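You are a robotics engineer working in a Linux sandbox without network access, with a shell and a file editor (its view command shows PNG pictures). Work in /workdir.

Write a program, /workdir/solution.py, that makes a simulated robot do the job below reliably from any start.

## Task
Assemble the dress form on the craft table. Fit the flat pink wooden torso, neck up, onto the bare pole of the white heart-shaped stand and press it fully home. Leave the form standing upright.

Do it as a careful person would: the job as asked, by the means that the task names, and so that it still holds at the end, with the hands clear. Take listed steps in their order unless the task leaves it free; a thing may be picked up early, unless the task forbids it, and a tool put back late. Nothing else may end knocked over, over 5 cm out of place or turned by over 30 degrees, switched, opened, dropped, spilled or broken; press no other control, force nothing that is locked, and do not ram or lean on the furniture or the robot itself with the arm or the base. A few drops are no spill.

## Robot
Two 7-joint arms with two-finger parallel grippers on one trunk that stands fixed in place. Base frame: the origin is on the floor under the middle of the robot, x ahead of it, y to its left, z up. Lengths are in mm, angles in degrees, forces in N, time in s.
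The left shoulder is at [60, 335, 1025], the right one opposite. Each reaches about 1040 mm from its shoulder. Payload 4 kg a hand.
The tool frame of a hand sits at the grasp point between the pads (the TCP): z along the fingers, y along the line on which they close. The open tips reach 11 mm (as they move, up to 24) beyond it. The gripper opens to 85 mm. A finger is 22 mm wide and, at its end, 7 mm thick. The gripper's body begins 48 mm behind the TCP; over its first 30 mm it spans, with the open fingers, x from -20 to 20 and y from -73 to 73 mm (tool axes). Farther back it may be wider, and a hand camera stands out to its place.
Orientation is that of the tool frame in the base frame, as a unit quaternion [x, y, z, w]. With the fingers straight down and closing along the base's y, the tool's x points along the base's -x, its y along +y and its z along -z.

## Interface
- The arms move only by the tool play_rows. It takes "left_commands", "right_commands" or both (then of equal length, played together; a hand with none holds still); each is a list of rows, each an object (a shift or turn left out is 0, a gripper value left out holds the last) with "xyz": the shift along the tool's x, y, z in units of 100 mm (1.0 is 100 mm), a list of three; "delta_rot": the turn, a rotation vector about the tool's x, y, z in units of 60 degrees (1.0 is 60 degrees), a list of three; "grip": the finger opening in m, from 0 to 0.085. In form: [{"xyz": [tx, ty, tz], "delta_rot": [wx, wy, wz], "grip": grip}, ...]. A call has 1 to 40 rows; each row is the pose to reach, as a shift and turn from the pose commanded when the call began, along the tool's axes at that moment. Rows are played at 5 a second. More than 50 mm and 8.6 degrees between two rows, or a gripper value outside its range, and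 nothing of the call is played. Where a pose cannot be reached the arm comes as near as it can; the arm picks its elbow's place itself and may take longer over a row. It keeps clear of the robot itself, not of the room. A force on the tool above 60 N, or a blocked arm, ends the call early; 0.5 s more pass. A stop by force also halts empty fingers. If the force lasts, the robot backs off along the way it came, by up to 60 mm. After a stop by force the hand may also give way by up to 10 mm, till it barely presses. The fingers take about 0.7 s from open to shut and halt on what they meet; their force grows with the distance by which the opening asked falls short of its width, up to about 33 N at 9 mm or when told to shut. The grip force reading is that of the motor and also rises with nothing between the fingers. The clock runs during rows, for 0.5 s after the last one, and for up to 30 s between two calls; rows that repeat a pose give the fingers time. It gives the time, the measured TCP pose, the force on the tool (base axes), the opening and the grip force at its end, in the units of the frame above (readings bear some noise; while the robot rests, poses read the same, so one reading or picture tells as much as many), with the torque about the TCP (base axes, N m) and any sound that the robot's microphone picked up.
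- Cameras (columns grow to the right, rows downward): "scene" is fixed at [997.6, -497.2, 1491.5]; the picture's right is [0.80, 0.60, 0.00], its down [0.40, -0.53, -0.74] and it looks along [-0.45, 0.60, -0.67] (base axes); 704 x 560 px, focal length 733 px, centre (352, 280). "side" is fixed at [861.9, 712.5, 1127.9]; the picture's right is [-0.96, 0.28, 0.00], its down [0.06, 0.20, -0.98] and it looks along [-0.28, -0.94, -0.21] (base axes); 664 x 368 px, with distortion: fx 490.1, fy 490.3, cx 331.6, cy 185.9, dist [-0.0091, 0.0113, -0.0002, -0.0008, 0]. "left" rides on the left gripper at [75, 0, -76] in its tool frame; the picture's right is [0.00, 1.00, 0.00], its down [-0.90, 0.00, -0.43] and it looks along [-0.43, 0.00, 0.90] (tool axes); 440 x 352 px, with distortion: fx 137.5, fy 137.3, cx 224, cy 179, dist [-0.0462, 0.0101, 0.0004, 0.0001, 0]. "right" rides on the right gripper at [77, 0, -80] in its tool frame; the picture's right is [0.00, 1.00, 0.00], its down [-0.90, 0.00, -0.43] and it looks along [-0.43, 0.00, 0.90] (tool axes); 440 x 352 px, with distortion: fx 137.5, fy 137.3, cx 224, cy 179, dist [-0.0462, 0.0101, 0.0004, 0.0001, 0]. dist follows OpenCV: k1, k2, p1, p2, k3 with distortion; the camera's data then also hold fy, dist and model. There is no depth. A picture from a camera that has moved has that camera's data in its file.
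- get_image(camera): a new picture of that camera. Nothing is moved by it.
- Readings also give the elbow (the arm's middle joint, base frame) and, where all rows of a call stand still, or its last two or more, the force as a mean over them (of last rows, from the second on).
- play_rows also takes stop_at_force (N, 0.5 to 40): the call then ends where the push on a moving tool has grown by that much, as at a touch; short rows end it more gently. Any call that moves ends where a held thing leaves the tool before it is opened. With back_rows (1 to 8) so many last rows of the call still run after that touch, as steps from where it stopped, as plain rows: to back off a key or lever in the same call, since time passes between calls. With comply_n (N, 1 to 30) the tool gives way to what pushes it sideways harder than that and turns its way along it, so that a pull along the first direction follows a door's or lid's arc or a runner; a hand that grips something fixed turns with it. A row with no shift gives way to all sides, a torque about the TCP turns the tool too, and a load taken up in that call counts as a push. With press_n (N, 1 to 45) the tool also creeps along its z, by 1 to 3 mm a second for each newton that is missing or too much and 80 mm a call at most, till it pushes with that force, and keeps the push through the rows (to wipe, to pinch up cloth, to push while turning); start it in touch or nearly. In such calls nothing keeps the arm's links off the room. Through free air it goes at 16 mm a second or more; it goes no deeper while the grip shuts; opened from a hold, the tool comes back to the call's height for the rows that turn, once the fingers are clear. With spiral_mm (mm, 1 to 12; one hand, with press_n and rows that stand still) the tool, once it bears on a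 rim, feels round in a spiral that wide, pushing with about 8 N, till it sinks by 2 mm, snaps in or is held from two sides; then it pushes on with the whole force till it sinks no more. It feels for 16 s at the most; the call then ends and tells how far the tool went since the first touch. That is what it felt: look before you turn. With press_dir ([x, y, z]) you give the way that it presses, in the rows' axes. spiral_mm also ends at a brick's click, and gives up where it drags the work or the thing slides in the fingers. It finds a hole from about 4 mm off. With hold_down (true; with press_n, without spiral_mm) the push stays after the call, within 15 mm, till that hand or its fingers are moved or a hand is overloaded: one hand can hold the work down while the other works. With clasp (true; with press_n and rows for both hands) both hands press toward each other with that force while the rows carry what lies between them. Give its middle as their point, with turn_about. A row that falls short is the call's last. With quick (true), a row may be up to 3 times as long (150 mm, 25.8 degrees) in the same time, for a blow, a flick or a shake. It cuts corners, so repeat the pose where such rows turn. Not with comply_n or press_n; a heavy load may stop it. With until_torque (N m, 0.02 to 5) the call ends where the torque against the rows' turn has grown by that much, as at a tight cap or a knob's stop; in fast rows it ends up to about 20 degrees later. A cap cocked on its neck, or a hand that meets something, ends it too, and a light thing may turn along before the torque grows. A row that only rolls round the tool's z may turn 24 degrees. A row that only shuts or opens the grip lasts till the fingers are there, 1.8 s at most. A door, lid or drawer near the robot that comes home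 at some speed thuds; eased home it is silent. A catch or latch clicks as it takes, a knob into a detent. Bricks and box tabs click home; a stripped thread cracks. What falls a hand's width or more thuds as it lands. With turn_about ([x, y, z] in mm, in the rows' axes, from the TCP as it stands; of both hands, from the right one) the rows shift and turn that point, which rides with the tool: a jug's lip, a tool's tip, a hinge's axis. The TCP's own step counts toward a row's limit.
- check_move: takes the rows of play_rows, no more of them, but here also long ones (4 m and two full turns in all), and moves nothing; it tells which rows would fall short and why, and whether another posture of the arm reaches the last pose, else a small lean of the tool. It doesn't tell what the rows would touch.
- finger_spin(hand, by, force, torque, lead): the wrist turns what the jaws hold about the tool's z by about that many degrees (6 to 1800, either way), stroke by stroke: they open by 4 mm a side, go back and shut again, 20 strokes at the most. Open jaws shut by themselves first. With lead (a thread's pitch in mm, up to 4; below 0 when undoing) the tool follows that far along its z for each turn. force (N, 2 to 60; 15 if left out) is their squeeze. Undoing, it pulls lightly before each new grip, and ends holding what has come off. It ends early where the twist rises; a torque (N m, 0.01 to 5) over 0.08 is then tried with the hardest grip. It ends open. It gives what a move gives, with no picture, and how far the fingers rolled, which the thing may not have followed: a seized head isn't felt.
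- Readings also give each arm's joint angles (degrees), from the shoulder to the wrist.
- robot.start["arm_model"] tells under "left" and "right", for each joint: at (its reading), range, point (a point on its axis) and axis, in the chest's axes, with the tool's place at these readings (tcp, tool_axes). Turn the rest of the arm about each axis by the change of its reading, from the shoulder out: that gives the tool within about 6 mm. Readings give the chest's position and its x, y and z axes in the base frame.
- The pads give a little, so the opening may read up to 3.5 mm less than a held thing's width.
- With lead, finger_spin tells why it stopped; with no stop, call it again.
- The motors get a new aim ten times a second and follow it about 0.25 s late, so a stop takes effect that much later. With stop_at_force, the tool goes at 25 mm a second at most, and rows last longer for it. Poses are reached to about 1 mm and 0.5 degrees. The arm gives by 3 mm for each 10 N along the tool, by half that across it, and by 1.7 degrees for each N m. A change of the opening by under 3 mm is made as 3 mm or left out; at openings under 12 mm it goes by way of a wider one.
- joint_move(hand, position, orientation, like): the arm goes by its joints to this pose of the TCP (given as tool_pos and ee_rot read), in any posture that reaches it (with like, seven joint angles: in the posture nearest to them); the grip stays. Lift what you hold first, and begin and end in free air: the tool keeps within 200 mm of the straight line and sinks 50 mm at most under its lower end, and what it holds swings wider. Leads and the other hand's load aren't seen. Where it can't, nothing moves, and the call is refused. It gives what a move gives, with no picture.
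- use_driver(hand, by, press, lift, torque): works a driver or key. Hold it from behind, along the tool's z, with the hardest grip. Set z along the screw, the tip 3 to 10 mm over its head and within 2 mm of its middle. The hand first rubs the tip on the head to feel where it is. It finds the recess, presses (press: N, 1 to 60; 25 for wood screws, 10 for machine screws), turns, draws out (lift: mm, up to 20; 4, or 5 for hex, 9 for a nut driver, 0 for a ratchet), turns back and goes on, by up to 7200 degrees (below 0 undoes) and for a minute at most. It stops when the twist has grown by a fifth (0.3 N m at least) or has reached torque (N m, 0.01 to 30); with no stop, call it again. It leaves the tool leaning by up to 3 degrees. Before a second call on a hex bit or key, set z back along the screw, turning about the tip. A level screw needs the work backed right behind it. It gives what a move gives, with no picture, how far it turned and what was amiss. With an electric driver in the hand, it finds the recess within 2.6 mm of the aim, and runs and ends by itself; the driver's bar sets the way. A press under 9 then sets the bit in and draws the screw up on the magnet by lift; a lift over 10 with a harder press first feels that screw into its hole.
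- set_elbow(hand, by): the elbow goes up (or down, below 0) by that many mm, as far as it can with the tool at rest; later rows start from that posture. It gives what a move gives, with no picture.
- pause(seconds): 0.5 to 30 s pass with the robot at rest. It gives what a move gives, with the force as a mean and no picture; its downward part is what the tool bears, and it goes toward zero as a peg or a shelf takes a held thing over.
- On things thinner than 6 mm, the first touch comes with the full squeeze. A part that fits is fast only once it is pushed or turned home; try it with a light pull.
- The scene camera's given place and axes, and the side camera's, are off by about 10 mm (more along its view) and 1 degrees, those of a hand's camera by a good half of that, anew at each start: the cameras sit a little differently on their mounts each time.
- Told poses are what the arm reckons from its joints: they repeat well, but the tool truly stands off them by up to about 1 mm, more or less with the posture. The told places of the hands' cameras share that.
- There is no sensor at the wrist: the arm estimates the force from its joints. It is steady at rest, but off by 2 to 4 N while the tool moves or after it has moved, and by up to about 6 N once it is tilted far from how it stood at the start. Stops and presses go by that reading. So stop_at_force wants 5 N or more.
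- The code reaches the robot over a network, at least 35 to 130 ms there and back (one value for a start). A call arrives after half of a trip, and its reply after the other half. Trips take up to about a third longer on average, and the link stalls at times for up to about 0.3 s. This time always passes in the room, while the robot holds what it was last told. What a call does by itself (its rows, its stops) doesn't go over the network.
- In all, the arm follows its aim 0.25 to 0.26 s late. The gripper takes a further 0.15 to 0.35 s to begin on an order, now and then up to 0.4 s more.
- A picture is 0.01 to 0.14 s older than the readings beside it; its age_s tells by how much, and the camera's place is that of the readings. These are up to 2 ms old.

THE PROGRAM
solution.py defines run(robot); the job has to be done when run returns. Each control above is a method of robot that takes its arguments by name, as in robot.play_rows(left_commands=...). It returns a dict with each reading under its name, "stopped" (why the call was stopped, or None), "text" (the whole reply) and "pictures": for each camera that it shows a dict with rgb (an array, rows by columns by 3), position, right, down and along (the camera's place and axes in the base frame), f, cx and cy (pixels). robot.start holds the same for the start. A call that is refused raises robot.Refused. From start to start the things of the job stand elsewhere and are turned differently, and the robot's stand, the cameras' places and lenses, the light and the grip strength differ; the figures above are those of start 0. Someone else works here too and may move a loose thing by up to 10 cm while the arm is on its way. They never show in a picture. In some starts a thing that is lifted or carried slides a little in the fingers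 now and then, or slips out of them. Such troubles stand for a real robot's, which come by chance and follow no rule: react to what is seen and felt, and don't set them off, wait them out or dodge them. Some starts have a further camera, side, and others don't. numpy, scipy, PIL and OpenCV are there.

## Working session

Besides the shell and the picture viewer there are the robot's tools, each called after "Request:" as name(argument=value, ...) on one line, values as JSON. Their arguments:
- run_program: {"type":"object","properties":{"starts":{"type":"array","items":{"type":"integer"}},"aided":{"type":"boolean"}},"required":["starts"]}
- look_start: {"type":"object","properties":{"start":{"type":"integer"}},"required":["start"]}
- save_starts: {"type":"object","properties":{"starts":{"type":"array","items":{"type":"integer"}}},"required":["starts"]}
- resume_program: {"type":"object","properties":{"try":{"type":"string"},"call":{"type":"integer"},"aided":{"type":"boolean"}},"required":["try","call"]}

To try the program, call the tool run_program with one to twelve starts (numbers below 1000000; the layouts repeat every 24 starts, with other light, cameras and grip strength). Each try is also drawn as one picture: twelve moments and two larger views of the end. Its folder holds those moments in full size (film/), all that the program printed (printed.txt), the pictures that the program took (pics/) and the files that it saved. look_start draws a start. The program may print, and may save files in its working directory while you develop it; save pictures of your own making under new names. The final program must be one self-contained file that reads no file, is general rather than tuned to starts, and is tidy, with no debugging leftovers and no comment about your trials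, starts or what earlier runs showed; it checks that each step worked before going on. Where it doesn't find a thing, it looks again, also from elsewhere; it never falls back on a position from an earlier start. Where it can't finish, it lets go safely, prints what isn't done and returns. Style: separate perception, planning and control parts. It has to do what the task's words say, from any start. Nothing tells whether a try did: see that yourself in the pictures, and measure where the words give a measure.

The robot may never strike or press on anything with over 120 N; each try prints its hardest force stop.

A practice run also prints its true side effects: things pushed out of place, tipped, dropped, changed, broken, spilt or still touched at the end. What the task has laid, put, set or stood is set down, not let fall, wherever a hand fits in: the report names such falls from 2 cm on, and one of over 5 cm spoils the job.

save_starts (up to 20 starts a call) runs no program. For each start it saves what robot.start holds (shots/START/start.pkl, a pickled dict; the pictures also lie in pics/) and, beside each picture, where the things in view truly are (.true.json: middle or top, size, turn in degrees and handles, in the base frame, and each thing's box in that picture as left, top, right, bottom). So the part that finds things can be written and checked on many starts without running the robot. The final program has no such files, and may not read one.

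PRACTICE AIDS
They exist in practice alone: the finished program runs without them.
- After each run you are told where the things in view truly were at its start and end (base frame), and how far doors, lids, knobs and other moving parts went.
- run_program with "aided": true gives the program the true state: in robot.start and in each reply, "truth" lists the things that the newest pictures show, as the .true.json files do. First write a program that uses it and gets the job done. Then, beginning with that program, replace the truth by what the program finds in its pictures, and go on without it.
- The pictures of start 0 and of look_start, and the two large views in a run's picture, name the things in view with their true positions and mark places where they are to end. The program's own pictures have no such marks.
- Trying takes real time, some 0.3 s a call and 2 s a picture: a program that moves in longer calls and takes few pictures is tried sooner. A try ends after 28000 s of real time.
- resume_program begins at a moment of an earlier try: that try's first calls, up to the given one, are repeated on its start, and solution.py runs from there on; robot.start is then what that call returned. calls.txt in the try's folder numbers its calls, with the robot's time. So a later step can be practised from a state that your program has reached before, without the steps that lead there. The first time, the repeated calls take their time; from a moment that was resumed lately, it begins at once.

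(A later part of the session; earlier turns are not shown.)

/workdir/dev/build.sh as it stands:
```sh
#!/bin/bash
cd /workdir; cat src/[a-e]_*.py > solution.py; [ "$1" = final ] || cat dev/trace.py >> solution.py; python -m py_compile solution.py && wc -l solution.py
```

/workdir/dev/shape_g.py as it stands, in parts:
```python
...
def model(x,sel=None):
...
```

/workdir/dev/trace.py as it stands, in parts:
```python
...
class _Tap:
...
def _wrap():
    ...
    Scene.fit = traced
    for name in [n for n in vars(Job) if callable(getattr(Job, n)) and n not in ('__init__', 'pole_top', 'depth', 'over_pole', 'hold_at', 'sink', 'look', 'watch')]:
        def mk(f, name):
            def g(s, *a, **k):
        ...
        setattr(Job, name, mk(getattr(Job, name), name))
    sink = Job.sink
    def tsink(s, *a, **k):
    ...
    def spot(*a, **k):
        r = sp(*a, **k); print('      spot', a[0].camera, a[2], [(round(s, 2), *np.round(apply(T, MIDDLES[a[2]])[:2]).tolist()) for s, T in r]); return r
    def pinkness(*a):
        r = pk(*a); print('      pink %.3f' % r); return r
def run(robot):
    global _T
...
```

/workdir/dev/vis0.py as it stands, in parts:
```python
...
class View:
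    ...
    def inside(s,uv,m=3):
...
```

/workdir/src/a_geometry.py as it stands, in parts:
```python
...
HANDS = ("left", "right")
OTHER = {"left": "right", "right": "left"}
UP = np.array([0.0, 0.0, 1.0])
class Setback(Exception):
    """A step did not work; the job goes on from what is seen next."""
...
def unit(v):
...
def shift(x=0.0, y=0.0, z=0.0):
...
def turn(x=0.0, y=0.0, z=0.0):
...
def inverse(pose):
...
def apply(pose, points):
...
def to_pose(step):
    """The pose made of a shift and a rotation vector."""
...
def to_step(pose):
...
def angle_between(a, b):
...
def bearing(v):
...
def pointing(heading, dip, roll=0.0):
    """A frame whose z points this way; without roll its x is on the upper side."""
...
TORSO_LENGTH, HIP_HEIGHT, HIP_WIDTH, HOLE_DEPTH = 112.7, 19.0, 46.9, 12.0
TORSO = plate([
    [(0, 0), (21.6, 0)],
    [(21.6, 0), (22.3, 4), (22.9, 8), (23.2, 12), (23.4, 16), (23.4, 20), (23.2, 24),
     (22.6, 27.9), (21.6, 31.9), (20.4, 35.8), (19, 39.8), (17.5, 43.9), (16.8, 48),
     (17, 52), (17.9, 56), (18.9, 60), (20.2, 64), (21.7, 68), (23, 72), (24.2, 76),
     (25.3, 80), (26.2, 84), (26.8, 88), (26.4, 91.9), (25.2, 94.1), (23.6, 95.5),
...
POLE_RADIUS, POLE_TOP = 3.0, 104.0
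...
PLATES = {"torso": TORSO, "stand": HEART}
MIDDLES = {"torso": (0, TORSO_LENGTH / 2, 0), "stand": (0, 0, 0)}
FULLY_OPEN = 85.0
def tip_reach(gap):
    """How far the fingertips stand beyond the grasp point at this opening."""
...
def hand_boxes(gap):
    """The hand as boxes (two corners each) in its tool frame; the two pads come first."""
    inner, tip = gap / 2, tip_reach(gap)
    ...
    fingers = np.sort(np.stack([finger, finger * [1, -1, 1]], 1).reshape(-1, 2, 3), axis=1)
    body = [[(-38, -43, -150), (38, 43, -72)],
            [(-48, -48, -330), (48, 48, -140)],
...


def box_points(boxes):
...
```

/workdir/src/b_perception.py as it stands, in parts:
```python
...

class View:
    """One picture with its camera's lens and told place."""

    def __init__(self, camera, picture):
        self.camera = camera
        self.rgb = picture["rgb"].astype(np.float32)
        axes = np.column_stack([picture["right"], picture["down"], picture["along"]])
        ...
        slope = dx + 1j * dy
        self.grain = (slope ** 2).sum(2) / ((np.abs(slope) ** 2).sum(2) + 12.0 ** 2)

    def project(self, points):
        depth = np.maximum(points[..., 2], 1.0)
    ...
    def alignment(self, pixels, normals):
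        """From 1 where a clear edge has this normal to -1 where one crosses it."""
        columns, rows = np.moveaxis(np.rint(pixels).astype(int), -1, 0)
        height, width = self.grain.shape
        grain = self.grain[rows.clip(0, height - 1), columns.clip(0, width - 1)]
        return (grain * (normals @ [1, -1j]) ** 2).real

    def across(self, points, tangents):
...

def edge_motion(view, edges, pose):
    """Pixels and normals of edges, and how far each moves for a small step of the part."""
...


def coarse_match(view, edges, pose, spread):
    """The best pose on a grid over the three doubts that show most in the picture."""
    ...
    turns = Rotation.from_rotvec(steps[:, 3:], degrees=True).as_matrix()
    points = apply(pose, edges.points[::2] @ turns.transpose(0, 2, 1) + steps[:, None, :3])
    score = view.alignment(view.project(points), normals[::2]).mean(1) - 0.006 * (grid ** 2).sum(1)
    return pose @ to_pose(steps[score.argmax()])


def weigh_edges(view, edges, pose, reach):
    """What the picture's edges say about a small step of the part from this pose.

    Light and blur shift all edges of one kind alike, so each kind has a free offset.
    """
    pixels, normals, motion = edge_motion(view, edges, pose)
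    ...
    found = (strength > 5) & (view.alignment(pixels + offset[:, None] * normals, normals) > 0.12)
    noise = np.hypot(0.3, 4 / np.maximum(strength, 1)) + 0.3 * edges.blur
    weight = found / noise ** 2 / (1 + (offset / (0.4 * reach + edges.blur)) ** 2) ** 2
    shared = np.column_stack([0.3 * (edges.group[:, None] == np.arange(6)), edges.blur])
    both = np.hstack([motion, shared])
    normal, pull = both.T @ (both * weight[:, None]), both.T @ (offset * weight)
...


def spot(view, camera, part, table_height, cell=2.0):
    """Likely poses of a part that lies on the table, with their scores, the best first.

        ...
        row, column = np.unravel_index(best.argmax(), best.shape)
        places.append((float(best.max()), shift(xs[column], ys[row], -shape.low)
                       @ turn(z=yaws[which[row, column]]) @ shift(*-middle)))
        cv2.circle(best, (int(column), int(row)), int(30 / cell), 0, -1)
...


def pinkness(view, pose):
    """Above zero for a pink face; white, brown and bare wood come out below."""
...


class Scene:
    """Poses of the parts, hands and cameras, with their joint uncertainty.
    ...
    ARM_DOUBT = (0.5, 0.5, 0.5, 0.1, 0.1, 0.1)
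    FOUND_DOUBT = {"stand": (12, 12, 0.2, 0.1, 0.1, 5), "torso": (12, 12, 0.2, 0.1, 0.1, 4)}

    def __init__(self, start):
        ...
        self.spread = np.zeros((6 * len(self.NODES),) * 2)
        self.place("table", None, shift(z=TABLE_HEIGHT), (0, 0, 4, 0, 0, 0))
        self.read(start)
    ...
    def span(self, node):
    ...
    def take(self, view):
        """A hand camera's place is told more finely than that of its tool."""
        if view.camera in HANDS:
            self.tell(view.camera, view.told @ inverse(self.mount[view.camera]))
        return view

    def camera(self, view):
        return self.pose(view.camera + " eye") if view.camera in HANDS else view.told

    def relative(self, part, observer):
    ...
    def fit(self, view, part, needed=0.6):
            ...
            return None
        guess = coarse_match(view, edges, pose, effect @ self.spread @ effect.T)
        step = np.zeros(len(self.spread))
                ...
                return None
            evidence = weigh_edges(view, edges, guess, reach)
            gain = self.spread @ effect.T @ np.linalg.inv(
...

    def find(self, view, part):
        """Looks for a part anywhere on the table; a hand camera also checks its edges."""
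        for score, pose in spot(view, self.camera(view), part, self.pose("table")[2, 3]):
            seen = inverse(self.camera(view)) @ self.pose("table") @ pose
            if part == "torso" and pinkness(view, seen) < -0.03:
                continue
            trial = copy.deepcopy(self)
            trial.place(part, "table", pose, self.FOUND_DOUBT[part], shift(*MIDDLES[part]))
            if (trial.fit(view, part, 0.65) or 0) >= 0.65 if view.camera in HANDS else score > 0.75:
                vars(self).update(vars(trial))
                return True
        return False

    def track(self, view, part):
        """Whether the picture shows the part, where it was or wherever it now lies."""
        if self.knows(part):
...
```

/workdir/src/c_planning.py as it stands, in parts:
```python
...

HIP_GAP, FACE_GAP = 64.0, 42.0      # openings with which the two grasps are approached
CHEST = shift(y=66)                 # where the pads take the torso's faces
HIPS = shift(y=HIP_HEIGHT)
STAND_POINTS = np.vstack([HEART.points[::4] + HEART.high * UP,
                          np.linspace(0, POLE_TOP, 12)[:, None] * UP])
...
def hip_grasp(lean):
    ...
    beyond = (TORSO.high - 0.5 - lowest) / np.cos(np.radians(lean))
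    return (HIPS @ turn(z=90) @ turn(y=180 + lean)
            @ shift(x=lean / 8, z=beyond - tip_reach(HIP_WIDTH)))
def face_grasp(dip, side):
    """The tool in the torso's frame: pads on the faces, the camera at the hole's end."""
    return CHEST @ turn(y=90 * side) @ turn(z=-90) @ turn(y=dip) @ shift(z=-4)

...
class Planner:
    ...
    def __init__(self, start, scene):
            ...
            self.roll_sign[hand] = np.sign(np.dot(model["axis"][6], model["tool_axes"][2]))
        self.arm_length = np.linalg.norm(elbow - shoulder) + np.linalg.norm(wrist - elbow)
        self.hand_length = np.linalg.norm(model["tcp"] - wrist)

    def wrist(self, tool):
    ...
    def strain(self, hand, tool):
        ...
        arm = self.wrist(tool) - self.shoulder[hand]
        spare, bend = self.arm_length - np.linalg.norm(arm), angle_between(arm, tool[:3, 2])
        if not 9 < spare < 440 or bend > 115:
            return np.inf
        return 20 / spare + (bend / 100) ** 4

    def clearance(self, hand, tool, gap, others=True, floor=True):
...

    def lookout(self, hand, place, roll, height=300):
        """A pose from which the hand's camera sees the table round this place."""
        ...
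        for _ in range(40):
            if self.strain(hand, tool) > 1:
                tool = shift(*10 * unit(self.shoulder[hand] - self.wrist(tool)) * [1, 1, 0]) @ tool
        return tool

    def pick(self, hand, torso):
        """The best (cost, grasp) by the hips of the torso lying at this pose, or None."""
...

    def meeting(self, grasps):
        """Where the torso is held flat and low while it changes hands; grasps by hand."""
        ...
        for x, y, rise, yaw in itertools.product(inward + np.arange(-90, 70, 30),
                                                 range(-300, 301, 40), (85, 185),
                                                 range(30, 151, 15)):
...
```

View /tmp/a.png

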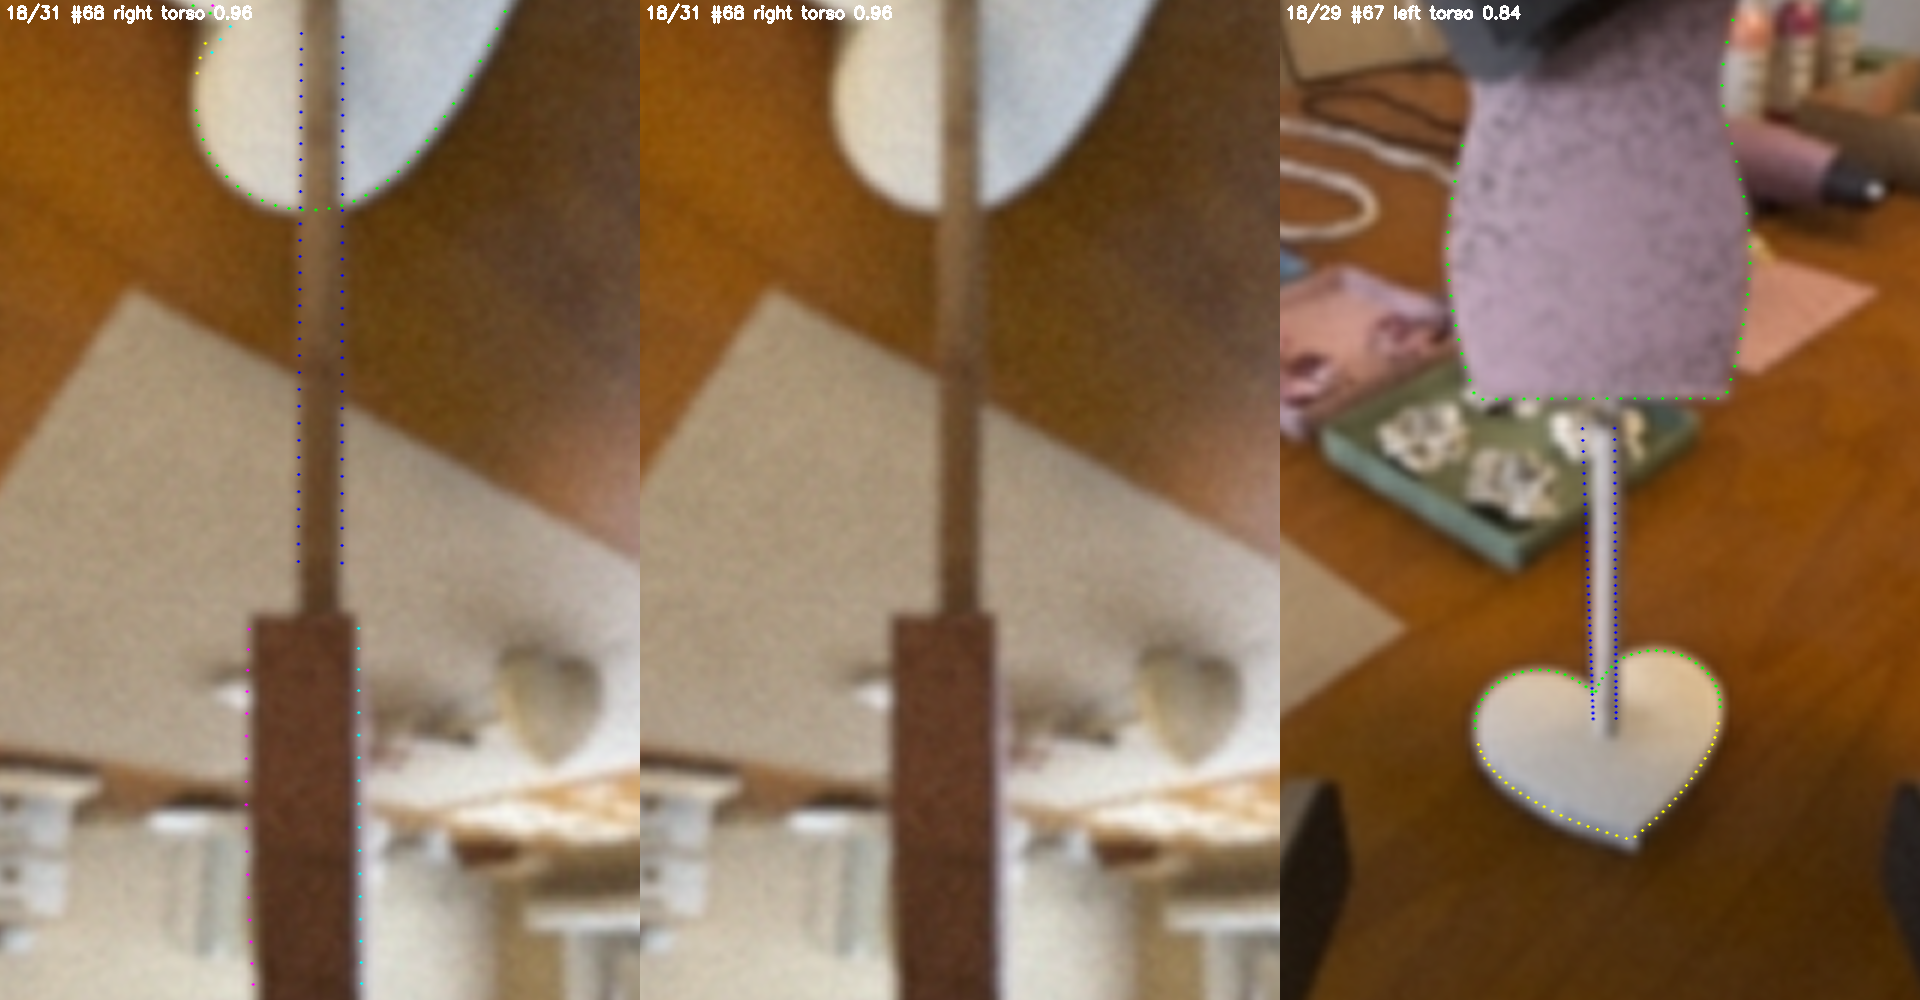

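View /tmp/b.png

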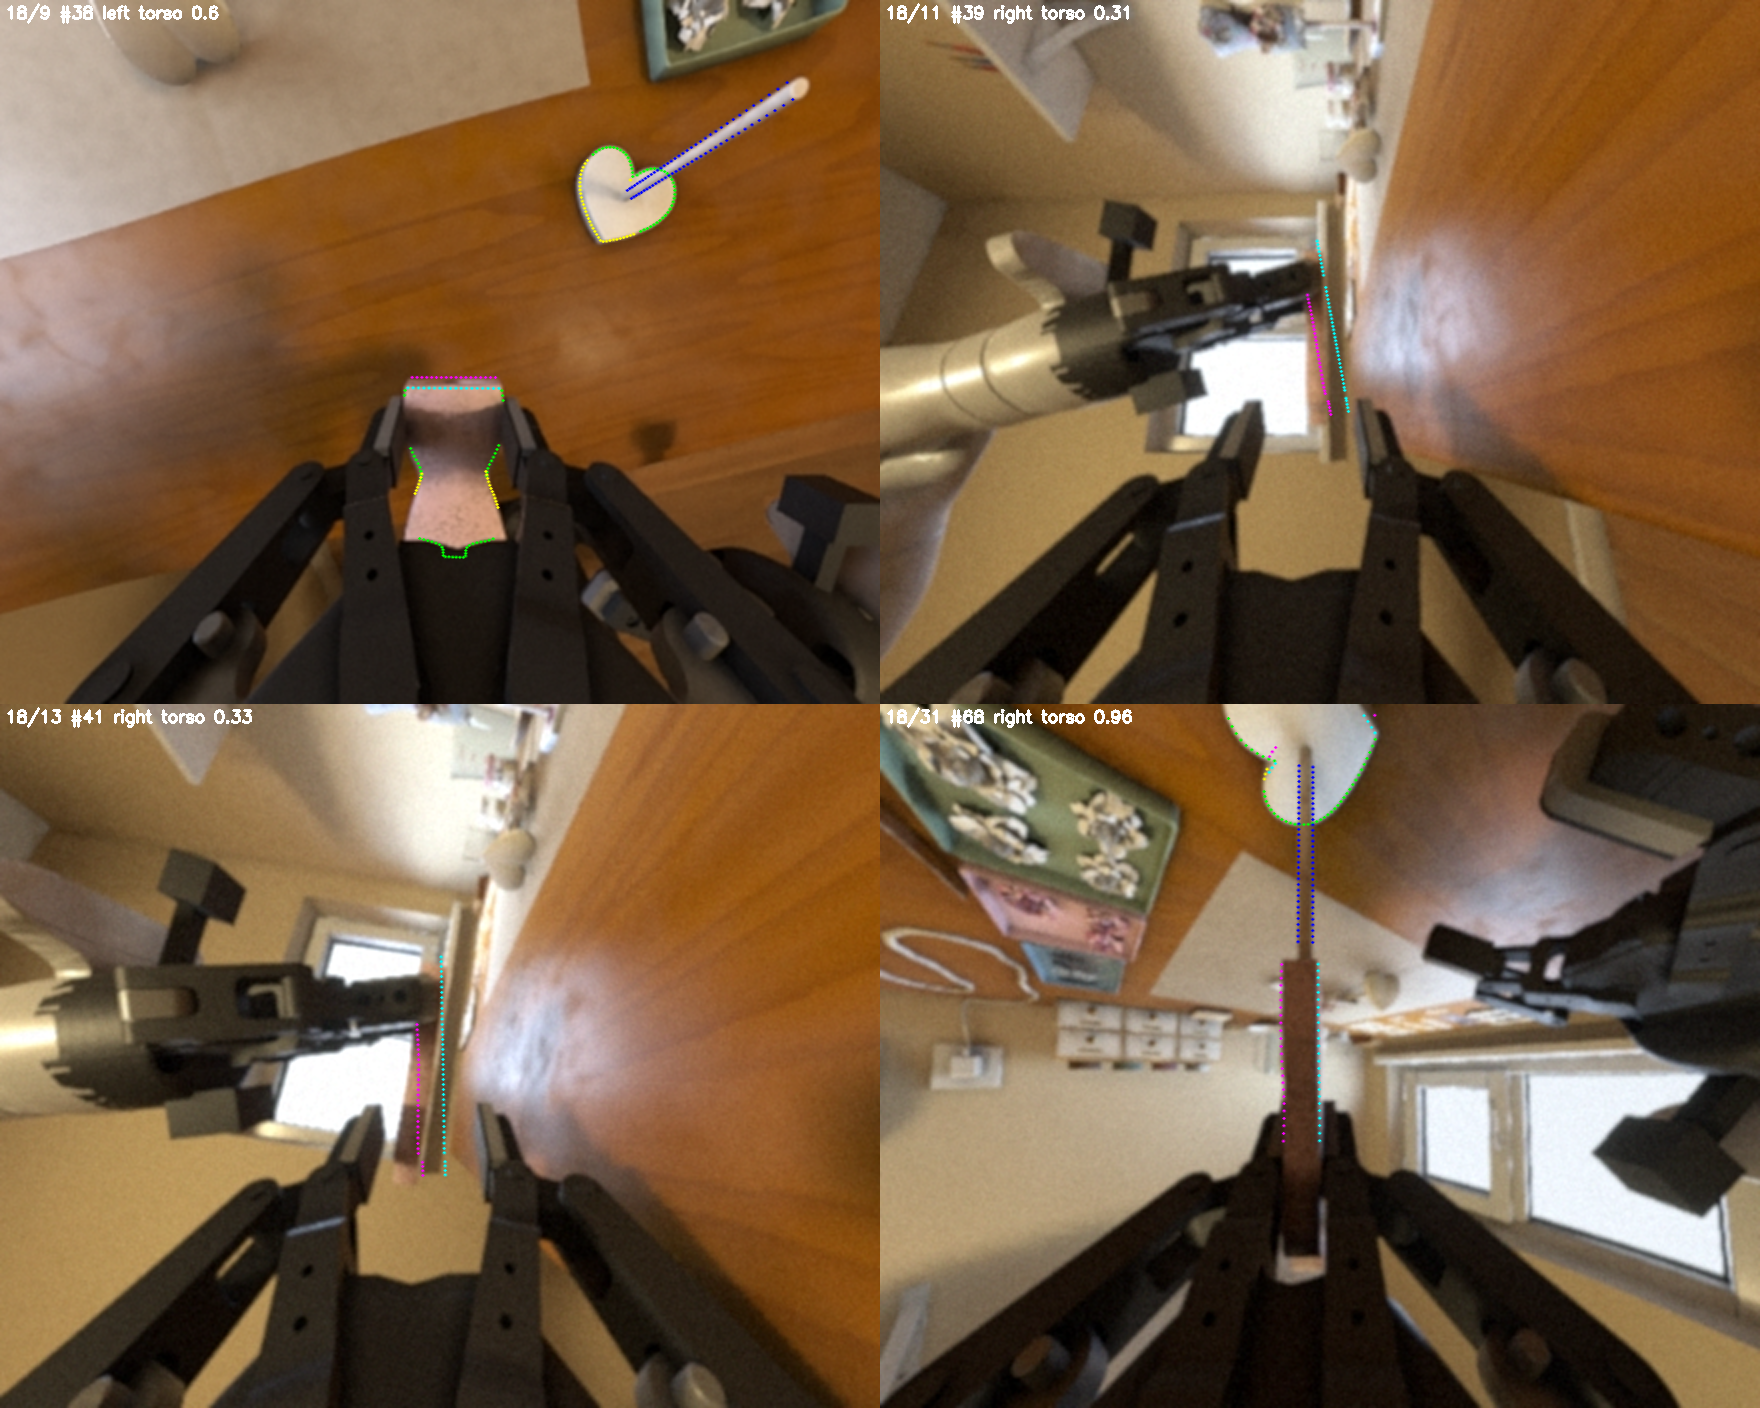

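```bash
cd /workdir/src && python - <<'E'
s=open('a_geometry.py').read()
s=s.replace('''    body = [[(-38, -43, -150), (38, 43, -72)],''','''    body = [[(-20, -40, -90), (20, 40, -47)],
            [(-38, -43, -150), (38, 43, -72)],''')
s=s.replace('''    """The hand as boxes (two corners each) in its tool frame; the two pads come first."""''','''    """The hand as boxes (two corners each) in its tool frame; the camera comes last."""''')
open('a_geometry.py','w').write(s)

s=open('b_perception.py').read()
s=s.replace('''    """One picture with its camera's lens and told place."""

    def __init__(self, camera, picture):
        self.camera = camera
''','''    """One picture of a hand's camera, with its lens and its told place."""

    def __init__(self, hand, picture):
        self.hand = hand
''')
s=s.replace('''        self.grain = (slope ** 2).sum(2) / ((np.abs(slope) ** 2).sum(2) + 12.0 ** 2)
''','''        self.grain = (slope ** 2).sum(2) / ((np.abs(slope) ** 2).sum(2) + 12.0 ** 2)
        self.pink = np.log(smooth + 10) @ [1, -2, 1]    # white, brown and wood are below zero
''')
s=s.replace('''        columns, rows = np.moveaxis(np.rint(pixels).astype(int), -1, 0)
        height, width = self.grain.shape
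        grain = self.grain[rows.clip(0, height - 1), columns.clip(0, width - 1)]
        return (grain * (normals @ [1, -1j]) ** 2).real
''','''        return (look_up(self.grain, pixels) * (normals @ [1, -1j]) ** 2).real
''')
s=s.replace('''class View:''','''def look_up(image, pixels):
    columns, rows = np.moveaxis(np.rint(pixels).astype(int), -1, 0)
    return image[rows.clip(0, image.shape[0] - 1), columns.clip(0, image.shape[1] - 1)]


class View:''')
s=s.replace('''def coarse_match(view, edges, pose, spread):''','''def coarse_match(view, part, edges, pose, spread):''')
s=s.replace('''    points = apply(pose, edges.points[::2] @ turns.transpose(0, 2, 1) + steps[:, None, :3])
    score = view.alignment(view.project(points), normals[::2]).mean(1) - 0.006 * (grid ** 2).sum(1)
''','''
    def pixels(points):
        return view.project(apply(pose, points @ turns.transpose(0, 2, 1) + steps[:, None, :3]))

    score = view.alignment(pixels(edges.points[::2]), normals[::2]).mean(1)
    score -= 0.006 * (grid ** 2).sum(1)
    if part == "torso":
        score += 2 * look_up(view.pink, pixels(inside(edges.points[::4]))).clip(-0.2, 0.1).mean(1)
''')
s=s.replace('''def edge_motion(''','''def inside(points):
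    """Points of the torso's outline drawn well into it."""
    return (points - MIDDLES["torso"]) * (0.6, 0.9, 0.3) + MIDDLES["torso"]


def edge_motion(''')
s=s.replace('''    noise = np.hypot(0.3, 4 / np.maximum(strength, 1)) + 0.3 * edges.blur
    weight = found / noise ** 2 / (1 + (offset / (0.4 * reach + edges.blur)) ** 2) ** 2
    shared = np.column_stack([0.3 * (edges.group[:, None] == np.arange(6)), edges.blur])
''','''    noise = np.hypot(0.3, 4 / np.maximum(strength, 1)) + 2 * edges.blur ** 2
    weight = found / noise ** 2 / (1 + (offset / (0.4 * reach + edges.blur)) ** 2) ** 2
    shared = np.column_stack([0.3 * (edges.group[:, None] == np.arange(6)), 2 * edges.blur,
                              slack * normals * (edges.group[:, None] < 4)])
''')
s=s.replace('''def weigh_edges(view, edges, pose, reach):''','''def weigh_edges(view, edges, pose, reach, slack):''')
s=s.replace('''    Light and blur shift all edges of one kind alike, so each kind has a free offset.
''','''    Light and blur shift all edges of one kind alike, so each kind has a free offset,
    and the plate's outline as a whole may be off by `slack` pixels.
''')
s=s.replace("weigh_edges(view, edges, guess, reach)","weigh_edges(view, edges, guess, reach, self.OUTLINE_SLACK[part])")
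s=s.replace("coarse_match(view, edges, pose, effect","coarse_match(view, part, edges, pose, effect")
a=s.index('def pinkness'); b=s.index('class Scene')
s=s[:a]+s[b:]
s=s.replace('''    FOUND_DOUBT = {"stand": (12, 12, 0.2, 0.1, 0.1, 5), "torso": (12, 12, 0.2, 0.1, 0.1, 4)}
''','''    FOUND_DOUBT = (12, 12, 0.2, 0.1, 0.1, 5)
    OUTLINE_SLACK = {"stand": 0.4, "torso": 0.1}
''')
s=s.replace("(0, 0, 4, 0, 0, 0))","(0, 0, 3, 0, 0, 0))")
s=s.replace('''        if view.camera in HANDS:
            self.tell(view.camera, view.told @ inverse(self.mount[view.camera]))
        return view

    def camera(self, view):
        return self.pose(view.camera + " eye") if view.camera in HANDS else view.told
''','''        self.tell(view.hand, view.told @ inverse(self.mount[view.hand]))
        return view

    def camera(self, view):
        return self.pose(view.hand + " eye")

    def feel_table(self, hand):
        """Takes in that the lowest corner of this hand rests on the table."""
        corners = apply(self.pose(hand), box_points(hand_boxes(self.gap[hand])))
        pose, effect = self.relative(hand, "table")
        row = pose[2, :3] @ effect[:3]
        gain = self.spread @ row / (row @ self.spread @ row + 0.5 ** 2)
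        step = gain * (self.pose("table")[2, 3] - corners[:, 2].min())
        self.local = {node: at @ to_pose(step[self.span(node)]) for node, at in self.local.items()}
        self.spread = self.spread - np.outer(gain, row @ self.spread)
''')
s=s.replace('view.camera','view.hand')
a=s.index('    def find('); b=s.index('    def track(')
s=s[:a]+'''    def find(self, view, part):
        """Looks for a part anywhere on the table."""
        for pose in spot(view, self.camera(view), part, self.pose("table")[2, 3]):
            seen = inverse(self.camera(view)) @ self.pose("table") @ pose
            tint = look_up(view.pink, view.project(apply(seen, inside(TORSO.points))))
            if part == "torso" and np.median(tint) < -0.03:
                continue
            trial = copy.deepcopy(self)
            trial.place(part, "table", pose, self.FOUND_DOUBT, shift(*MIDDLES[part]))
            if (trial.fit(view, part) or 0) >= 0.65:
                vars(self).update(vars(trial))
                return True
        return False

'''+s[b:]
s=s.replace('''        places.append((float(best.max()), shift(xs[column], ys[row], -shape.low)
                       @ turn(z=yaws[which[row, column]]) @ shift(*-middle)))''','''        places.append(shift(xs[column], ys[row], -shape.low)
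                      @ turn(z=yaws[which[row, column]]) @ shift(*-middle))''')
s=s.replace("with their scores, the best first","the best first")
open('b_perception.py','w').write(s)

s=open('c_planning.py').read()
s=s.replace('''HIP_GAP, FACE_GAP = 64.0, 42.0      # openings with which the two grasps are approached
CHEST = shift(y=66)                 # where the pads take the torso's faces
HIPS = shift(y=HIP_HEIGHT)
''','''# A way to hold the torso: where the pads lie, what they span, how wide they are on
# their way there, and how far the torso may then sit off its planned pose.
Hold = namedtuple("Hold", "place width opening doubt")
HIPS = Hold(shift(y=HIP_HEIGHT), HIP_WIDTH, 64.0, (0.3, 2, 1.5, 4, 1, 3))
FACES = Hold(shift(y=66), 2 * TORSO.high, 48.0, (2, 2, 0.15, 0.3, 0.3, 4))

''')
s=s.replace("(HIPS @ turn","(HIPS.place @ turn").replace("return CHEST @","return FACES.place @").replace("HIP_GAP","HIPS.opening")
s=s.replace('''        self.arm_length = np.linalg.norm(elbow - shoulder) + np.linalg.norm(wrist - elbow)
        self.hand_length = np.linalg.norm(model["tcp"] - wrist)
''','''        self.upper_arm, self.forearm, self.hand_length = np.linalg.norm(
            np.diff([shoulder, elbow, wrist, model["tcp"]], axis=0), axis=1)
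''')
s=s.replace('''        spare, bend = self.arm_length - np.linalg.norm(arm), angle_between(arm, tool[:3, 2])
        if not 9 < spare < 440 or bend > 115:
            return np.inf
        return 20 / spare + (bend / 100) ** 4
''','''        span, bend = np.linalg.norm(arm), angle_between(arm, tool[:3, 2])
        spare = self.upper_arm + self.forearm - span
        if not 9 < spare < 440:
            return np.inf
        swivel = np.degrees(np.arccos(
            (self.forearm ** 2 + span ** 2 - self.upper_arm ** 2) / (2 * self.forearm * span)))
        return 20 / spare + (bend / 100) ** 4 if bend - swivel < 108 else np.inf
''')
s=s.replace("(85, 185),","(92, 185),")
s=s.replace('''            if self.strain(hand, tool) > 1:
                tool''','''            if self.strain(hand, tool) > 2:
                tool''')
s=s.replace('''    def meeting(self, grasps):''','''    def halfway(self):
        """A pose on the table from which the job can be done, near where the torso lies."""
        lying = self.scene.pose("torso")
        middle = apply(lying, MIDDLES["torso"])
        stand = self.scene.pose("stand")[:3, 3]
        places = [np.array([x, y, stand[2] + TORSO.high])
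                  for x in (min(middle[0], stand[0], 830), 830) for y in range(-240, 241, 60)]
        for place in sorted(places, key=lambda place: np.linalg.norm(place - middle)):
            pose = shift(*place) @ turn(z=90) @ inverse(shift(*MIDDLES["torso"]))
            if np.linalg.norm(place - stand) > 140 and self.roles(pose):
                yield pose

    def meeting(self, grasps):''')
open('c_planning.py','w').write(s)
E
cat > d_control.py <<'E'
# ------------------------------------------------------------------- control

class Rig:
    """Moves the arms, takes the pictures and keeps the scene up to date."""

    MOST_ROWS, MOST_TURN = 40, 125

    def __init__(self, robot):
        self.robot, self.reply, self.sounds = robot, robot.start, []
        self.scene = Scene(robot.start)
        self.planner = Planner(robot.start, self.scene)
        self.aim = dict(self.scene.told)        # the commanded poses, which rows start from
        self.hold = None                        # how the torso is held, if it is

    def holder(self):
        return self.scene.parent["torso"] if self.hold else None

    def note(self, reply):
        self.reply = reply
        self.scene.read(reply)
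        self.sounds.append(str(reply.get("heard")))
        if self.hold and self.scene.gap[self.holder()] < 0.6 * self.hold.width:
            self.hold, self.aim = None, dict(self.scene.told)
            self.scene.forget("torso")
            raise Setback("the torso slipped out of the fingers")

    def force(self, hand):
        return np.array(self.reply[hand + "_wrist_force"])

    def view(self, hand):
        return self.scene.take(View(hand, self.robot.get_image(camera=hand)["pictures"][hand]))

    def steps(self, hand, path):
        """The poses as steps from the commanded pose, running on past half a turn."""
        steps = [np.zeros(6)]
        for pose in path:
            step = to_step(inverse(self.aim[hand]) @ pose)
            other = np.r_[step[:3], step[3:] - 360 * unit(step[3:])]
            steps.append(min(step, other, key=lambda s: np.linalg.norm(s - steps[-1])))
        return np.array(steps[1:])

    @staticmethod
    def commands(hand, steps, gap=None):
        grip = {} if gap is None else {"grip": gap / 1000}
        return {hand + "_commands": [{"xyz": list(step[:3] / 100),
                                      "delta_rot": list(step[3:] / 60), **grip} for step in steps]}

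    def play(self, hand, path, gap=None, pressing=False, **options):
        """Plays the poses; returns whether the hand was stopped on the way."""
        while path:
            steps = self.steps(hand, path[:self.MOST_ROWS])
            steps = steps[np.maximum.accumulate(np.linalg.norm(steps[:, 3:], axis=1)) < self.MOST_TURN]
            reply = self.robot.play_rows(**self.commands(hand, steps, gap), **options)
            self.aim[hand], path = path[len(steps) - 1], path[len(steps):]
            self.note(reply)
            lag = to_step(inverse(self.aim[hand]) @ self.scene.told[hand])
            if reply["stopped"] or (not pressing and np.abs(lag).max() > 5):
                self.aim[hand] = self.scene.told[hand]
                return True
            if not pressing:
                trust = min(0.9, 0.3 + np.linalg.norm(steps[-1]) / 100)
                self.aim[hand] = self.aim[hand] @ to_pose(trust * lag)
        return False

    def line(self, hand, tool, stride):
        """The told poses along a straight way on which the tool truly gets to this pose."""
        return leg(self.aim[hand], tool @ inverse(self.scene.local[hand]), stride, twist=5)

    def move(self, hand, tool, stride=20.0):
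        """A straight move through free air."""
        path = self.line(hand, tool, stride)
        if self.play(hand, path + path[-1:]):
            raise Setback(f"the {hand} hand did not get where it was sent")

    def push(self, hand, tool, stride=1.5):
        """A straight move that may meet something; the arm gives like a spring."""
        self.play(hand, self.line(hand, tool, stride), pressing=True)

    def touch(self, hand, tool):
        """Goes slowly toward this pose; returns whether it met something."""
        return self.play(hand, self.line(hand, tool, 2.5), stop_at_force=6)

    def grip(self, hand, gap):
        self.play(hand, [self.aim[hand]] * 2, gap, pressing=True)
        return self.scene.gap[hand]

    def can_follow(self, hand, path):
        sparse = self.steps(hand, path)[::-int(np.ceil(len(path) / self.MOST_ROWS))][::-1]
        try:
            return "fall short" not in self.robot.check_move(**self.commands(hand, sparse))["text"]
        except self.robot.Refused:
            return False

    def travel(self, hand, tool, gap=None):
        """Goes to a pose by a way that is clear, by the joints if no such way is in reach."""
        goal = tool @ inverse(self.scene.local[hand])
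        pace = (25, 6) if self.holder() == hand else (40, 7)
        roll_joint = self.reply[hand + "_joint angles"][6]
        for path in self.planner.routes(hand, self.aim[hand], goal, roll_joint, *pace):
            if self.can_follow(hand, path):
                if not self.play(hand, path + path[-1:], gap):
                    return
                break
        self.swing(hand, goal, gap)

    def swing(self, hand, goal, gap):
        """Changes the arm's posture well above the table, then comes down to the goal."""
        safe = self.scene.pose("table")[2, 3] + 290
        start, end = (self.planner.drawn_in(hand, shift(z=max(0, safe - pose[2, 3])) @ pose)
                      for pose in (self.aim[hand], goal))
        self.play(hand, leg(self.aim[hand], start, 25), gap)
        try:
            reply = self.robot.joint_move(
                hand=hand, position=list(end[:3, 3]),
                orientation=list(Rotation.from_matrix(end[:3, :3]).as_quat()))
        except self.robot.Refused as refusal:
            raise Setback(f"the {hand} arm finds no way") from refusal
        self.note(reply)
        self.aim[hand] = self.scene.told[hand]
        if self.play(hand, leg(self.aim[hand], goal, 25) + [goal]):
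            raise Setback(f"the {hand} hand did not get where it was sent")


E
python - <<'E'
s=open('c_planning.py').read()
a=s.index('    def lookout('); b=s.index('    def pick(')
s=s[:a]+'''    def drawn_in(self, hand, tool):
        """The pose, shifted toward the shoulder until the arm has some reach to spare."""
        inward = shift(*10 * unit((self.shoulder[hand] - self.wrist(tool)) * [1, 1, 0]))
        for _ in range(50):
            if np.linalg.norm(self.wrist(tool) - self.shoulder[hand]) > self.upper_arm + self.forearm - 25:
                tool = inward @ tool
        return tool

    def lookout(self, hand, place, height=300):
        """A pose from which the hand's camera, kept on its present side, sees this place."""
        heading = bearing(np.subtract(place, self.shoulder[hand][:2])) / 2
        camera_up = apply(self.scene.pose(hand), [1, 0, 0]) - self.scene.pose(hand)[:3, 3]
        tool = pointing(heading, 45) if camera_up @ [1, 0, 1] > 0.8 else pointing(heading, 60, 180)
        eye = apply(shift(*place) @ self.scene.pose("table") @ turn(z=heading), [-0.6 * height, 0, height])
        tool[:3, 3] = eye - (tool @ self.scene.mount[hand])[:3, 3]
        return self.drawn_in(hand, tool)

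'''+s[b:]
open('c_planning.py','w').write(s)
E
cat > e_task.py <<'E'
# ---------------------------------------------------------------------- task

class Job:
    """The steps of the assembly; each checks its outcome and raises Setback if it failed."""

    PRESS_FORCE, NECK_FORCE = 20.0, 32.0
    SEARCH_PLACES = ((800, 170), (960, 130), (690, 140), (850, 400))

    def __init__(self, robot):
        self.rig = Rig(robot)
        self.scene, self.planner = self.rig.scene, self.rig.planner
        self.handover = None        # the planned grasps by hand, and the torso's pose for them
        self.pressed_home = False

    def pole_top(self):
        return apply(self.scene.pose("stand"), POLE_TOP * UP)

    def hole_offset(self):
        """Where the mouth of the hole is, from the top of the pole."""
        return self.scene.pose("torso")[:3, 3] - self.pole_top()

    def carrying(self, torso):
        """The tool's pose that brings the held torso to this pose."""
        return torso @ inverse(self.scene.local["torso"])

    def look(self, hand, parts=("stand", "torso")):
        """Takes a picture; returns which of the parts it shows."""
        view = self.rig.view(hand)
        return {part for part in parts if self.scene.track(view, part)}

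    # Getting the torso into the hand that fits it

    def survey(self):
        """Looks over the table from more and more places until both parts are found."""
        seen = set()
        for x, y in self.SEARCH_PLACES:
            for hand, side in (("left", 1), ("right", -1)):
                self.rig.travel(hand, self.planner.lookout(hand, (x, side * y)), FULLY_OPEN)
                seen |= self.look(hand)
            if len(seen) == 2:
                return
        raise Setback("cannot find the " + " or the ".join({"stand", "torso"} - seen))

    def close_on(self, hand, hold, grasp):
        """Shuts the fingers; backs out if the torso is not between them as planned."""
        if abs(self.rig.grip(hand, 0) - hold.width) > 4:
            self.rig.grip(hand, hold.opening)
            self.rig.move(hand, self.scene.pose(hand) @ shift(z=-70))
            raise Setback("the fingers did not close on the torso")
        self.scene.place("torso", hand, inverse(grasp), hold.doubt, hold.place)
        self.rig.hold = hold

    def pick(self, hand):
        """Lifts the torso off the table by its hips."""
        rig, scene = self.rig, self.scene
        for back in (110, 40, 40, 40):
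            before = scene.pose("torso")
            plan = self.planner.pick(hand, before)
            if plan is None:
                raise Setback("the torso is out of reach")
            grasp = plan[1]
            rig.travel(hand, before @ grasp @ shift(z=-back), HIPS.opening)
            if "torso" not in self.look(hand):
                raise Setback("the torso is not where it was")
            if back < 50 and np.abs(to_step(inverse(before) @ scene.pose("torso"))).max() < 5:
                break
        else:
            raise Setback("the torso does not lie still")
        tool = scene.pose("torso") @ grasp
        rig.move(hand, tool @ shift(z=-14))
        landed = rig.touch(hand, shift(z=-12) @ tool @ shift(z=-3))
        if not landed or scene.pose(hand)[2, 3] > tool[2, 3] + 5:
            rig.move(hand, tool @ shift(z=-70))
            raise Setback("the fingers did not come down on the table")
        scene.feel_table(hand)
        growth = tip_reach(HIP_WIDTH) - tip_reach(scene.gap[hand])
        rig.move(hand, shift(z=scene.pose(hand)[2, 3] + growth - tool[2, 3]) @ tool)
        self.close_on(hand, HIPS, grasp)
        rig.move(hand, shift(z=30) @ scene.pose(hand), 12)

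    def lay_down(self, hand, torso):
        """Lays the torso, held by its hips, flat on the table at this pose."""
        rig, scene = self.rig, self.scene
        tool = self.carrying(torso)
        rig.travel(hand, shift(z=20) @ tool)
        rig.touch(hand, shift(z=-8) @ tool)
        rig.hold = None
        scene.forget("torso")
        rig.grip(hand, HIPS.opening)
        rig.move(hand, scene.pose(hand) @ shift(z=-80))

    def fetch(self):
        """Finds both parts and picks the torso up, first laying it elsewhere if need be."""
        scene, planner = self.scene, self.planner
        self.survey()
        plan = planner.roles(scene.pose("torso"))
        if plan is None:
            return self.relay()
        _, giver, grasps = plan
        self.handover = grasps, planner.meeting(grasps)
        taker = OTHER[giver]
        self.rig.travel(taker, self.handover[1] @ grasps[taker] @ shift(z=-90), FACES.opening)
        self.pick(giver)

    def relay(self):
        """Whichever hand reaches the torso lays it where the job can be done from."""
        for hand in HANDS:
            plan = self.planner.pick(hand, self.scene.pose("torso"))
            for place in self.planner.halfway() if plan else ():
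                if self.planner.pick(hand, place):
                    self.pick(hand)
                    return self.lay_down(hand, place)
        raise Setback("the parts are out of reach")

    def pass_over(self, hold):
        """The free hand takes the torso with this hold, then the other lets go."""
        rig, scene, giver = self.rig, self.scene, self.rig.holder()
        taker, (grasps, meeting) = OTHER[giver], self.handover
        grasp = grasps[taker]
        rig.travel(giver, self.carrying(meeting))
        self.look(giver, ["stand"])
        rig.travel(taker, meeting @ grasp @ shift(z=-50), hold.opening)
        scene.loosen("torso", rig.hold.doubt, rig.hold.place)
        self.look(taker, ["torso"])
        rig.move(taker, scene.pose("torso") @ grasp, 12)
        self.close_on(taker, hold, grasp)
        rig.grip(giver, FULLY_OPEN)
        rig.move(giver, scene.pose(giver) @ shift(z=-60))
        self.look(giver)

    # Fitting it

    def watch(self):
        """Measures the hole against the pole anew, with each hand's camera across the other's."""
        scene, holder = self.scene, self.rig.holder()
        scene.loosen("torso", (1.5, 1.5, 0.3, 0.1, 0.1, 2.5), FACES.place)
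        scene.loosen("stand", (1.5, 1.5, 0, 0, 0, 1))
        scene.loosen(OTHER[holder], (1, 1, 1, 0.1, 0.1, 0.1))
        across, along = self.rig.view(OTHER[holder]), self.rig.view(holder)
        if not scene.track(across, "stand"):
            raise Setback("the stand is not where it was")
        if not scene.track(across, "torso"):
            scene.loosen("torso", (5, 5, 0, 0, 0, 12), FACES.place)
            if not scene.track(across, "torso"):
                raise Setback("the torso is not in the fingers as it was")
        for part in ("stand", "torso"):
            scene.fit(along, part)

    def over_pole(self, heading, rise, offset=(0, 0)):
        """The tool's pose with the torso neck up, its hole this far from the pole's top."""
        grasp = inverse(self.scene.local["torso"])
        return upright(self.pole_top() + [*offset, rise], heading, grasp) @ grasp

    def present(self):
        """Brings the torso neck up over the pole, and the free hand's camera beside it."""
        rig, scene, holder = self.rig, self.scene, self.rig.holder()
        viewer = OTHER[holder]
        for _ in range(4):
            plan = self.planner.fitting(holder, [(0, inverse(scene.local["torso"]))])
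            if plan is None:
                raise Setback("the stand is out of reach with this grasp")
            heading, top = plan[2], self.pole_top()
            side = 1 if viewer == "left" else -1
            aside = side * max(side * top[1] + 230, side * scene.pose(holder)[1, 3] + 120)
            rig.travel(viewer, self.planner.lookout(viewer, (top[0], aside)), FULLY_OPEN)
            if "stand" not in self.look(viewer, ["stand"]):
                self.seek_stand(viewer)
            if np.linalg.norm(self.pole_top() - top) > 20:
                continue
            rig.travel(holder, self.over_pole(heading, 25))
            for _, tool in self.planner.viewpoints(viewer, heading):
                if self.planner.clearance(viewer, tool, FULLY_OPEN) > 25:
                    rig.travel(viewer, tool)
                    break
            self.watch()
            if np.linalg.norm(self.pole_top() - top) < 20:
                return heading
        raise Setback("the stand does not stay in its place")

    def seek_stand(self, hand):
        """Looks round the stand's last place, from high above the held torso."""
        for offset in ((0, 60), (0, -60), (-100, 0), (100, 0)):
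            tool = self.planner.lookout(hand, self.pole_top()[:2] + offset, 380)
            if self.planner.clearance(hand, tool, FULLY_OPEN) > 25:
                self.rig.travel(hand, tool)
                if self.look(hand, ["stand"]):
                    return
        raise Setback("cannot find the stand")

    def thread(self, heading):
        """Taps the torso lightly onto the pole until the pole slides into the hole."""
        rig, holder, search, top = self.rig, self.rig.holder(), TapSearch(), self.pole_top()
        rig.move(holder, self.over_pole(heading, 6), 6)
        for _ in range(18):
            self.watch()
            if np.linalg.norm(self.pole_top() - top) > 15:
                raise Setback("the stand was moved")
            offset = search.best()
            rig.move(holder, self.over_pole(heading, 2.5, offset), 3)
            for depth in (3, 6, 9):
                rig.push(holder, self.over_pole(heading, -depth, offset))
                if self.hole_offset()[2] > 1.6 - depth:
                    break
            else:
                self.watch()
                if self.hole_offset()[2] < -6 and np.linalg.norm(self.hole_offset()[:2]) < 1.8:
                    return
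            search.missed(self.hole_offset()[:2])
            rig.push(holder, shift(z=5 - self.hole_offset()[2]) @ self.scene.pose(holder), 3)
        raise Setback("the pole does not find the hole")

    def press(self, hand, limit):
        """Pushes straight down until the fit snaps or the force is reached, then eases off."""
        rig = self.rig
        heard, start, rest = len(rig.sounds), self.scene.pose(hand), rig.force(hand)[2]
        for travel in np.arange(12, limit + 14, 4):
            rig.push(hand, shift(z=-travel) @ start)
            self.pressed_home = any("snap" in s or "click" in s for s in rig.sounds[heard:])
            sunk = start[2, 3] - self.scene.pose(hand)[2, 3]
            force = rig.force(hand)[2] - rest
            if self.pressed_home or force > limit or sunk > 9:
                break
        rig.push(hand, shift(z=-sunk) @ start, 4)
        return force

    def fit_torso(self):
        """Sets the torso on the pole, presses it home and lets go."""
        rig, scene, holder = self.rig, self.scene, self.rig.holder()
        if np.linalg.norm(self.hole_offset()) < 20:
            rig.move(holder, shift(z=25 - self.hole_offset()[2]) @ scene.pose(holder), 6)
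        self.thread(self.present())
        self.press(holder, self.PRESS_FORCE)
        heading = bearing(scene.pose(holder)[:3, 2])
        seated = upright(self.pole_top() - HOLE_DEPTH * UP, heading, inverse(scene.local["torso"]))
        scene.place("torso", "stand", inverse(scene.pose("stand")) @ seated, (0.5, 3, 0.5, 1.5, 4, 1.5))
        rig.hold = None
        rig.grip(holder, FACES.opening)
        rig.move(holder, scene.pose(holder) @ shift(z=-70), 12)

    def press_neck(self):
        """Presses on the neck with the side of the closed fingers, which cannot slip off it."""
        rig, scene = self.rig, self.scene
        neck = apply(scene.pose("torso"), [0, TORSO_LENGTH, 0])
        options = []
        for hand in HANDS:
            heading = bearing(neck - scene.pose(hand)[:3, 3])
            tool = shift(*neck) @ pointing(heading, 8, 180) @ shift(x=-11, z=1 - tip_reach(0))
            options.append((self.planner.strain(hand, tool) + scene.pose(hand)[2, 0] * 5, hand, tool))
        _, hand, tool = cheapest(options)
        rig.travel(hand, shift(z=15) @ tool, 0)
        rig.move(hand, shift(z=2) @ tool, 5)
        if self.press(hand, self.NECK_FORCE) > self.NECK_FORCE - 4:
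            self.pressed_home = True
        rig.move(hand, shift(z=15) @ tool, 5)
        rig.move(hand, shift(z=15) @ tool @ shift(z=-80))

    def inspect(self):
        """Whether the form stands upright with the torso home on its pole."""
        seen = [self.look(hand) for hand in HANDS]
        torso = self.scene.pose("torso")
        if (not all(any(part in parts for parts in seen) for part in PLATES)
                or self.hole_offset()[2] > -8 or angle_between(torso[:3, 1], UP) > 8):
            self.scene.forget("torso")
            self.pressed_home = False
            raise Setback("the torso is not on the pole")
        return self.pressed_home

    # The whole job

    def put_back(self):
        """Lays a held torso flat on the table again."""
        rig, scene, holder = self.rig, self.scene, self.rig.holder()
        if rig.hold is FACES:
            rig.move(holder, shift(z=25) @ scene.pose(holder), 8)
            grasps = {holder: inverse(scene.local["torso"]), OTHER[holder]: hip_grasp(15)}
            self.handover = grasps, self.planner.meeting(grasps)
            side = 1 if holder == "right" else -1
            rig.travel(OTHER[holder], self.planner.lookout(OTHER[holder], (800, side * 350)))
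            self.pass_over(HIPS)
            rig.travel(holder, self.planner.lookout(holder, (800, -side * 250)))
        for place in self.planner.halfway():
            if self.planner.pick(rig.holder(), place):
                return self.lay_down(rig.holder(), place)
        raise Setback("no place to lay the torso down")

    def advance(self):
        """Does the next step that the state of things calls for; returns whether all is done."""
        if self.rig.hold is FACES:
            self.fit_torso()
        elif self.rig.hold is HIPS:
            self.pass_over(FACES)
        elif self.scene.parent.get("torso") != "stand":
            self.fetch()
        elif self.inspect():
            return True
        else:
            self.press_neck()
        return False

    def withdraw(self):
        for hand in HANDS:
            self.rig.move(hand, self.planner.drawn_in(
                hand, shift(z=40) @ self.scene.pose(hand) @ shift(z=-90)))

    def assemble(self):
        setbacks, stuck = [], 0
        for _ in range(40):
            try:
                if stuck >= 2 and self.rig.hold:
                    self.put_back()
                elif self.advance():
                    self.withdraw()
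                    return print("The dress form is assembled.")
                stuck = 0
            except Setback as setback:
                print("Setback:", setback)
                setbacks.append(setback)
                stuck += 1
                if len(setbacks) >= 12 or stuck >= 4:
                    break
        print("Not done: the torso is not pressed home on the pole.")


def run(robot):
    Job(robot).assemble()
E
cd ../dev; python - <<'E'
s=open('trace.py').read()
s=s.replace("view.camera","view.hand").replace("a[0].camera","a[0].hand")
s=s.replace("('__init__', 'pole_top', 'depth', 'over_pole', 'hold_at', 'sink', 'look', 'watch')","('__init__', 'pole_top', 'hole_offset', 'over_pole', 'carrying', 'look', 'watch', 'advance', 'assemble', 'close_on')")
a=s.index("    sink = Job.sink"); b=s.index("def run(robot):")
s=s[:a]+'''    push = Rig.push
    def tpush(s, *a, **k):
        push(s, *a, **k); sc = s.scene
        if s.hold: print('        hole-pole', sc.pose('torso')[:3, 3] - apply(sc.pose('stand'), POLE_TOP * UP), 'tilt %.1f' % angle_between(sc.pose('torso')[:3, 1], UP))
    Rig.push = tpush
    watch = Job.watch
    def twatch(s):
        watch(s); g = inverse(s.scene.local['torso']); o = s.hole_offset()
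        print('      WATCH off', o, 'in torso xz', (o @ s.scene.pose('torso')[:3, :3])[[0, 2]], 'grasp', g[:2, 3], 'dip %.1f' % np.degrees(np.arcsin(-g[1, 2])))
    Job.watch = twatch
    missed = TapSearch.missed
    def tmissed(s, o): print('      MISS', o, 'aimed', s.best()); missed(s, o)
    TapSearch.missed = tmissed
    global spot
    sp = spot
    def spot(*a, **k):
        r = sp(*a, **k); v = a[0]
        print('      spot', v.hand, a[2], [(*np.round(apply(T, MIDDLES[a[2]])[:2]).tolist(), round(float(np.median(look_up(v.pink, v.project(apply(inverse(a[1]) @ shift(z=a[3]) @ T, inside(TORSO.points)))))), 2)) for T in r]); return r
'''+s[b:]
open('trace.py','w').write(s)
s=open('lib.py').read()
open('lib.py','w').write(s)
E
./build.sh; cat > sm.py <<'E'
import sys,glob,re
def summ(d):
    L=open(d+'/printed.txt').read().splitlines()
    miss=sum('MISS' in l for l in L); jm=sum(' joint ' in l[:25] for l in L); chk=sum('check:' in l for l in L)
    w=[l for l in L if 'WATCH' in l]
    print(d.split('/')[-1],'miss',miss,'jm',jm,'chk',chk,L[-1] if L else '', '|', w[-1].strip()[6:] if w else '')
    for l in L:
        if any(k in l for k in('Setback:','Not done','Error','REFUSED','thud','press_neck','>> relay','>> put_back','>> seek')): print('     ',l.strip()[:170])
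a=int(sys.argv[1]); b=int(sys.argv[2]) if len(sys.argv)>2 else 999
for d in sorted(glob.glob('/workdir/runs/*')):
    if a<=int(d.split('/')[-1][:3])<=b: summ(d)
E
```

```text
1318 solution.py
```

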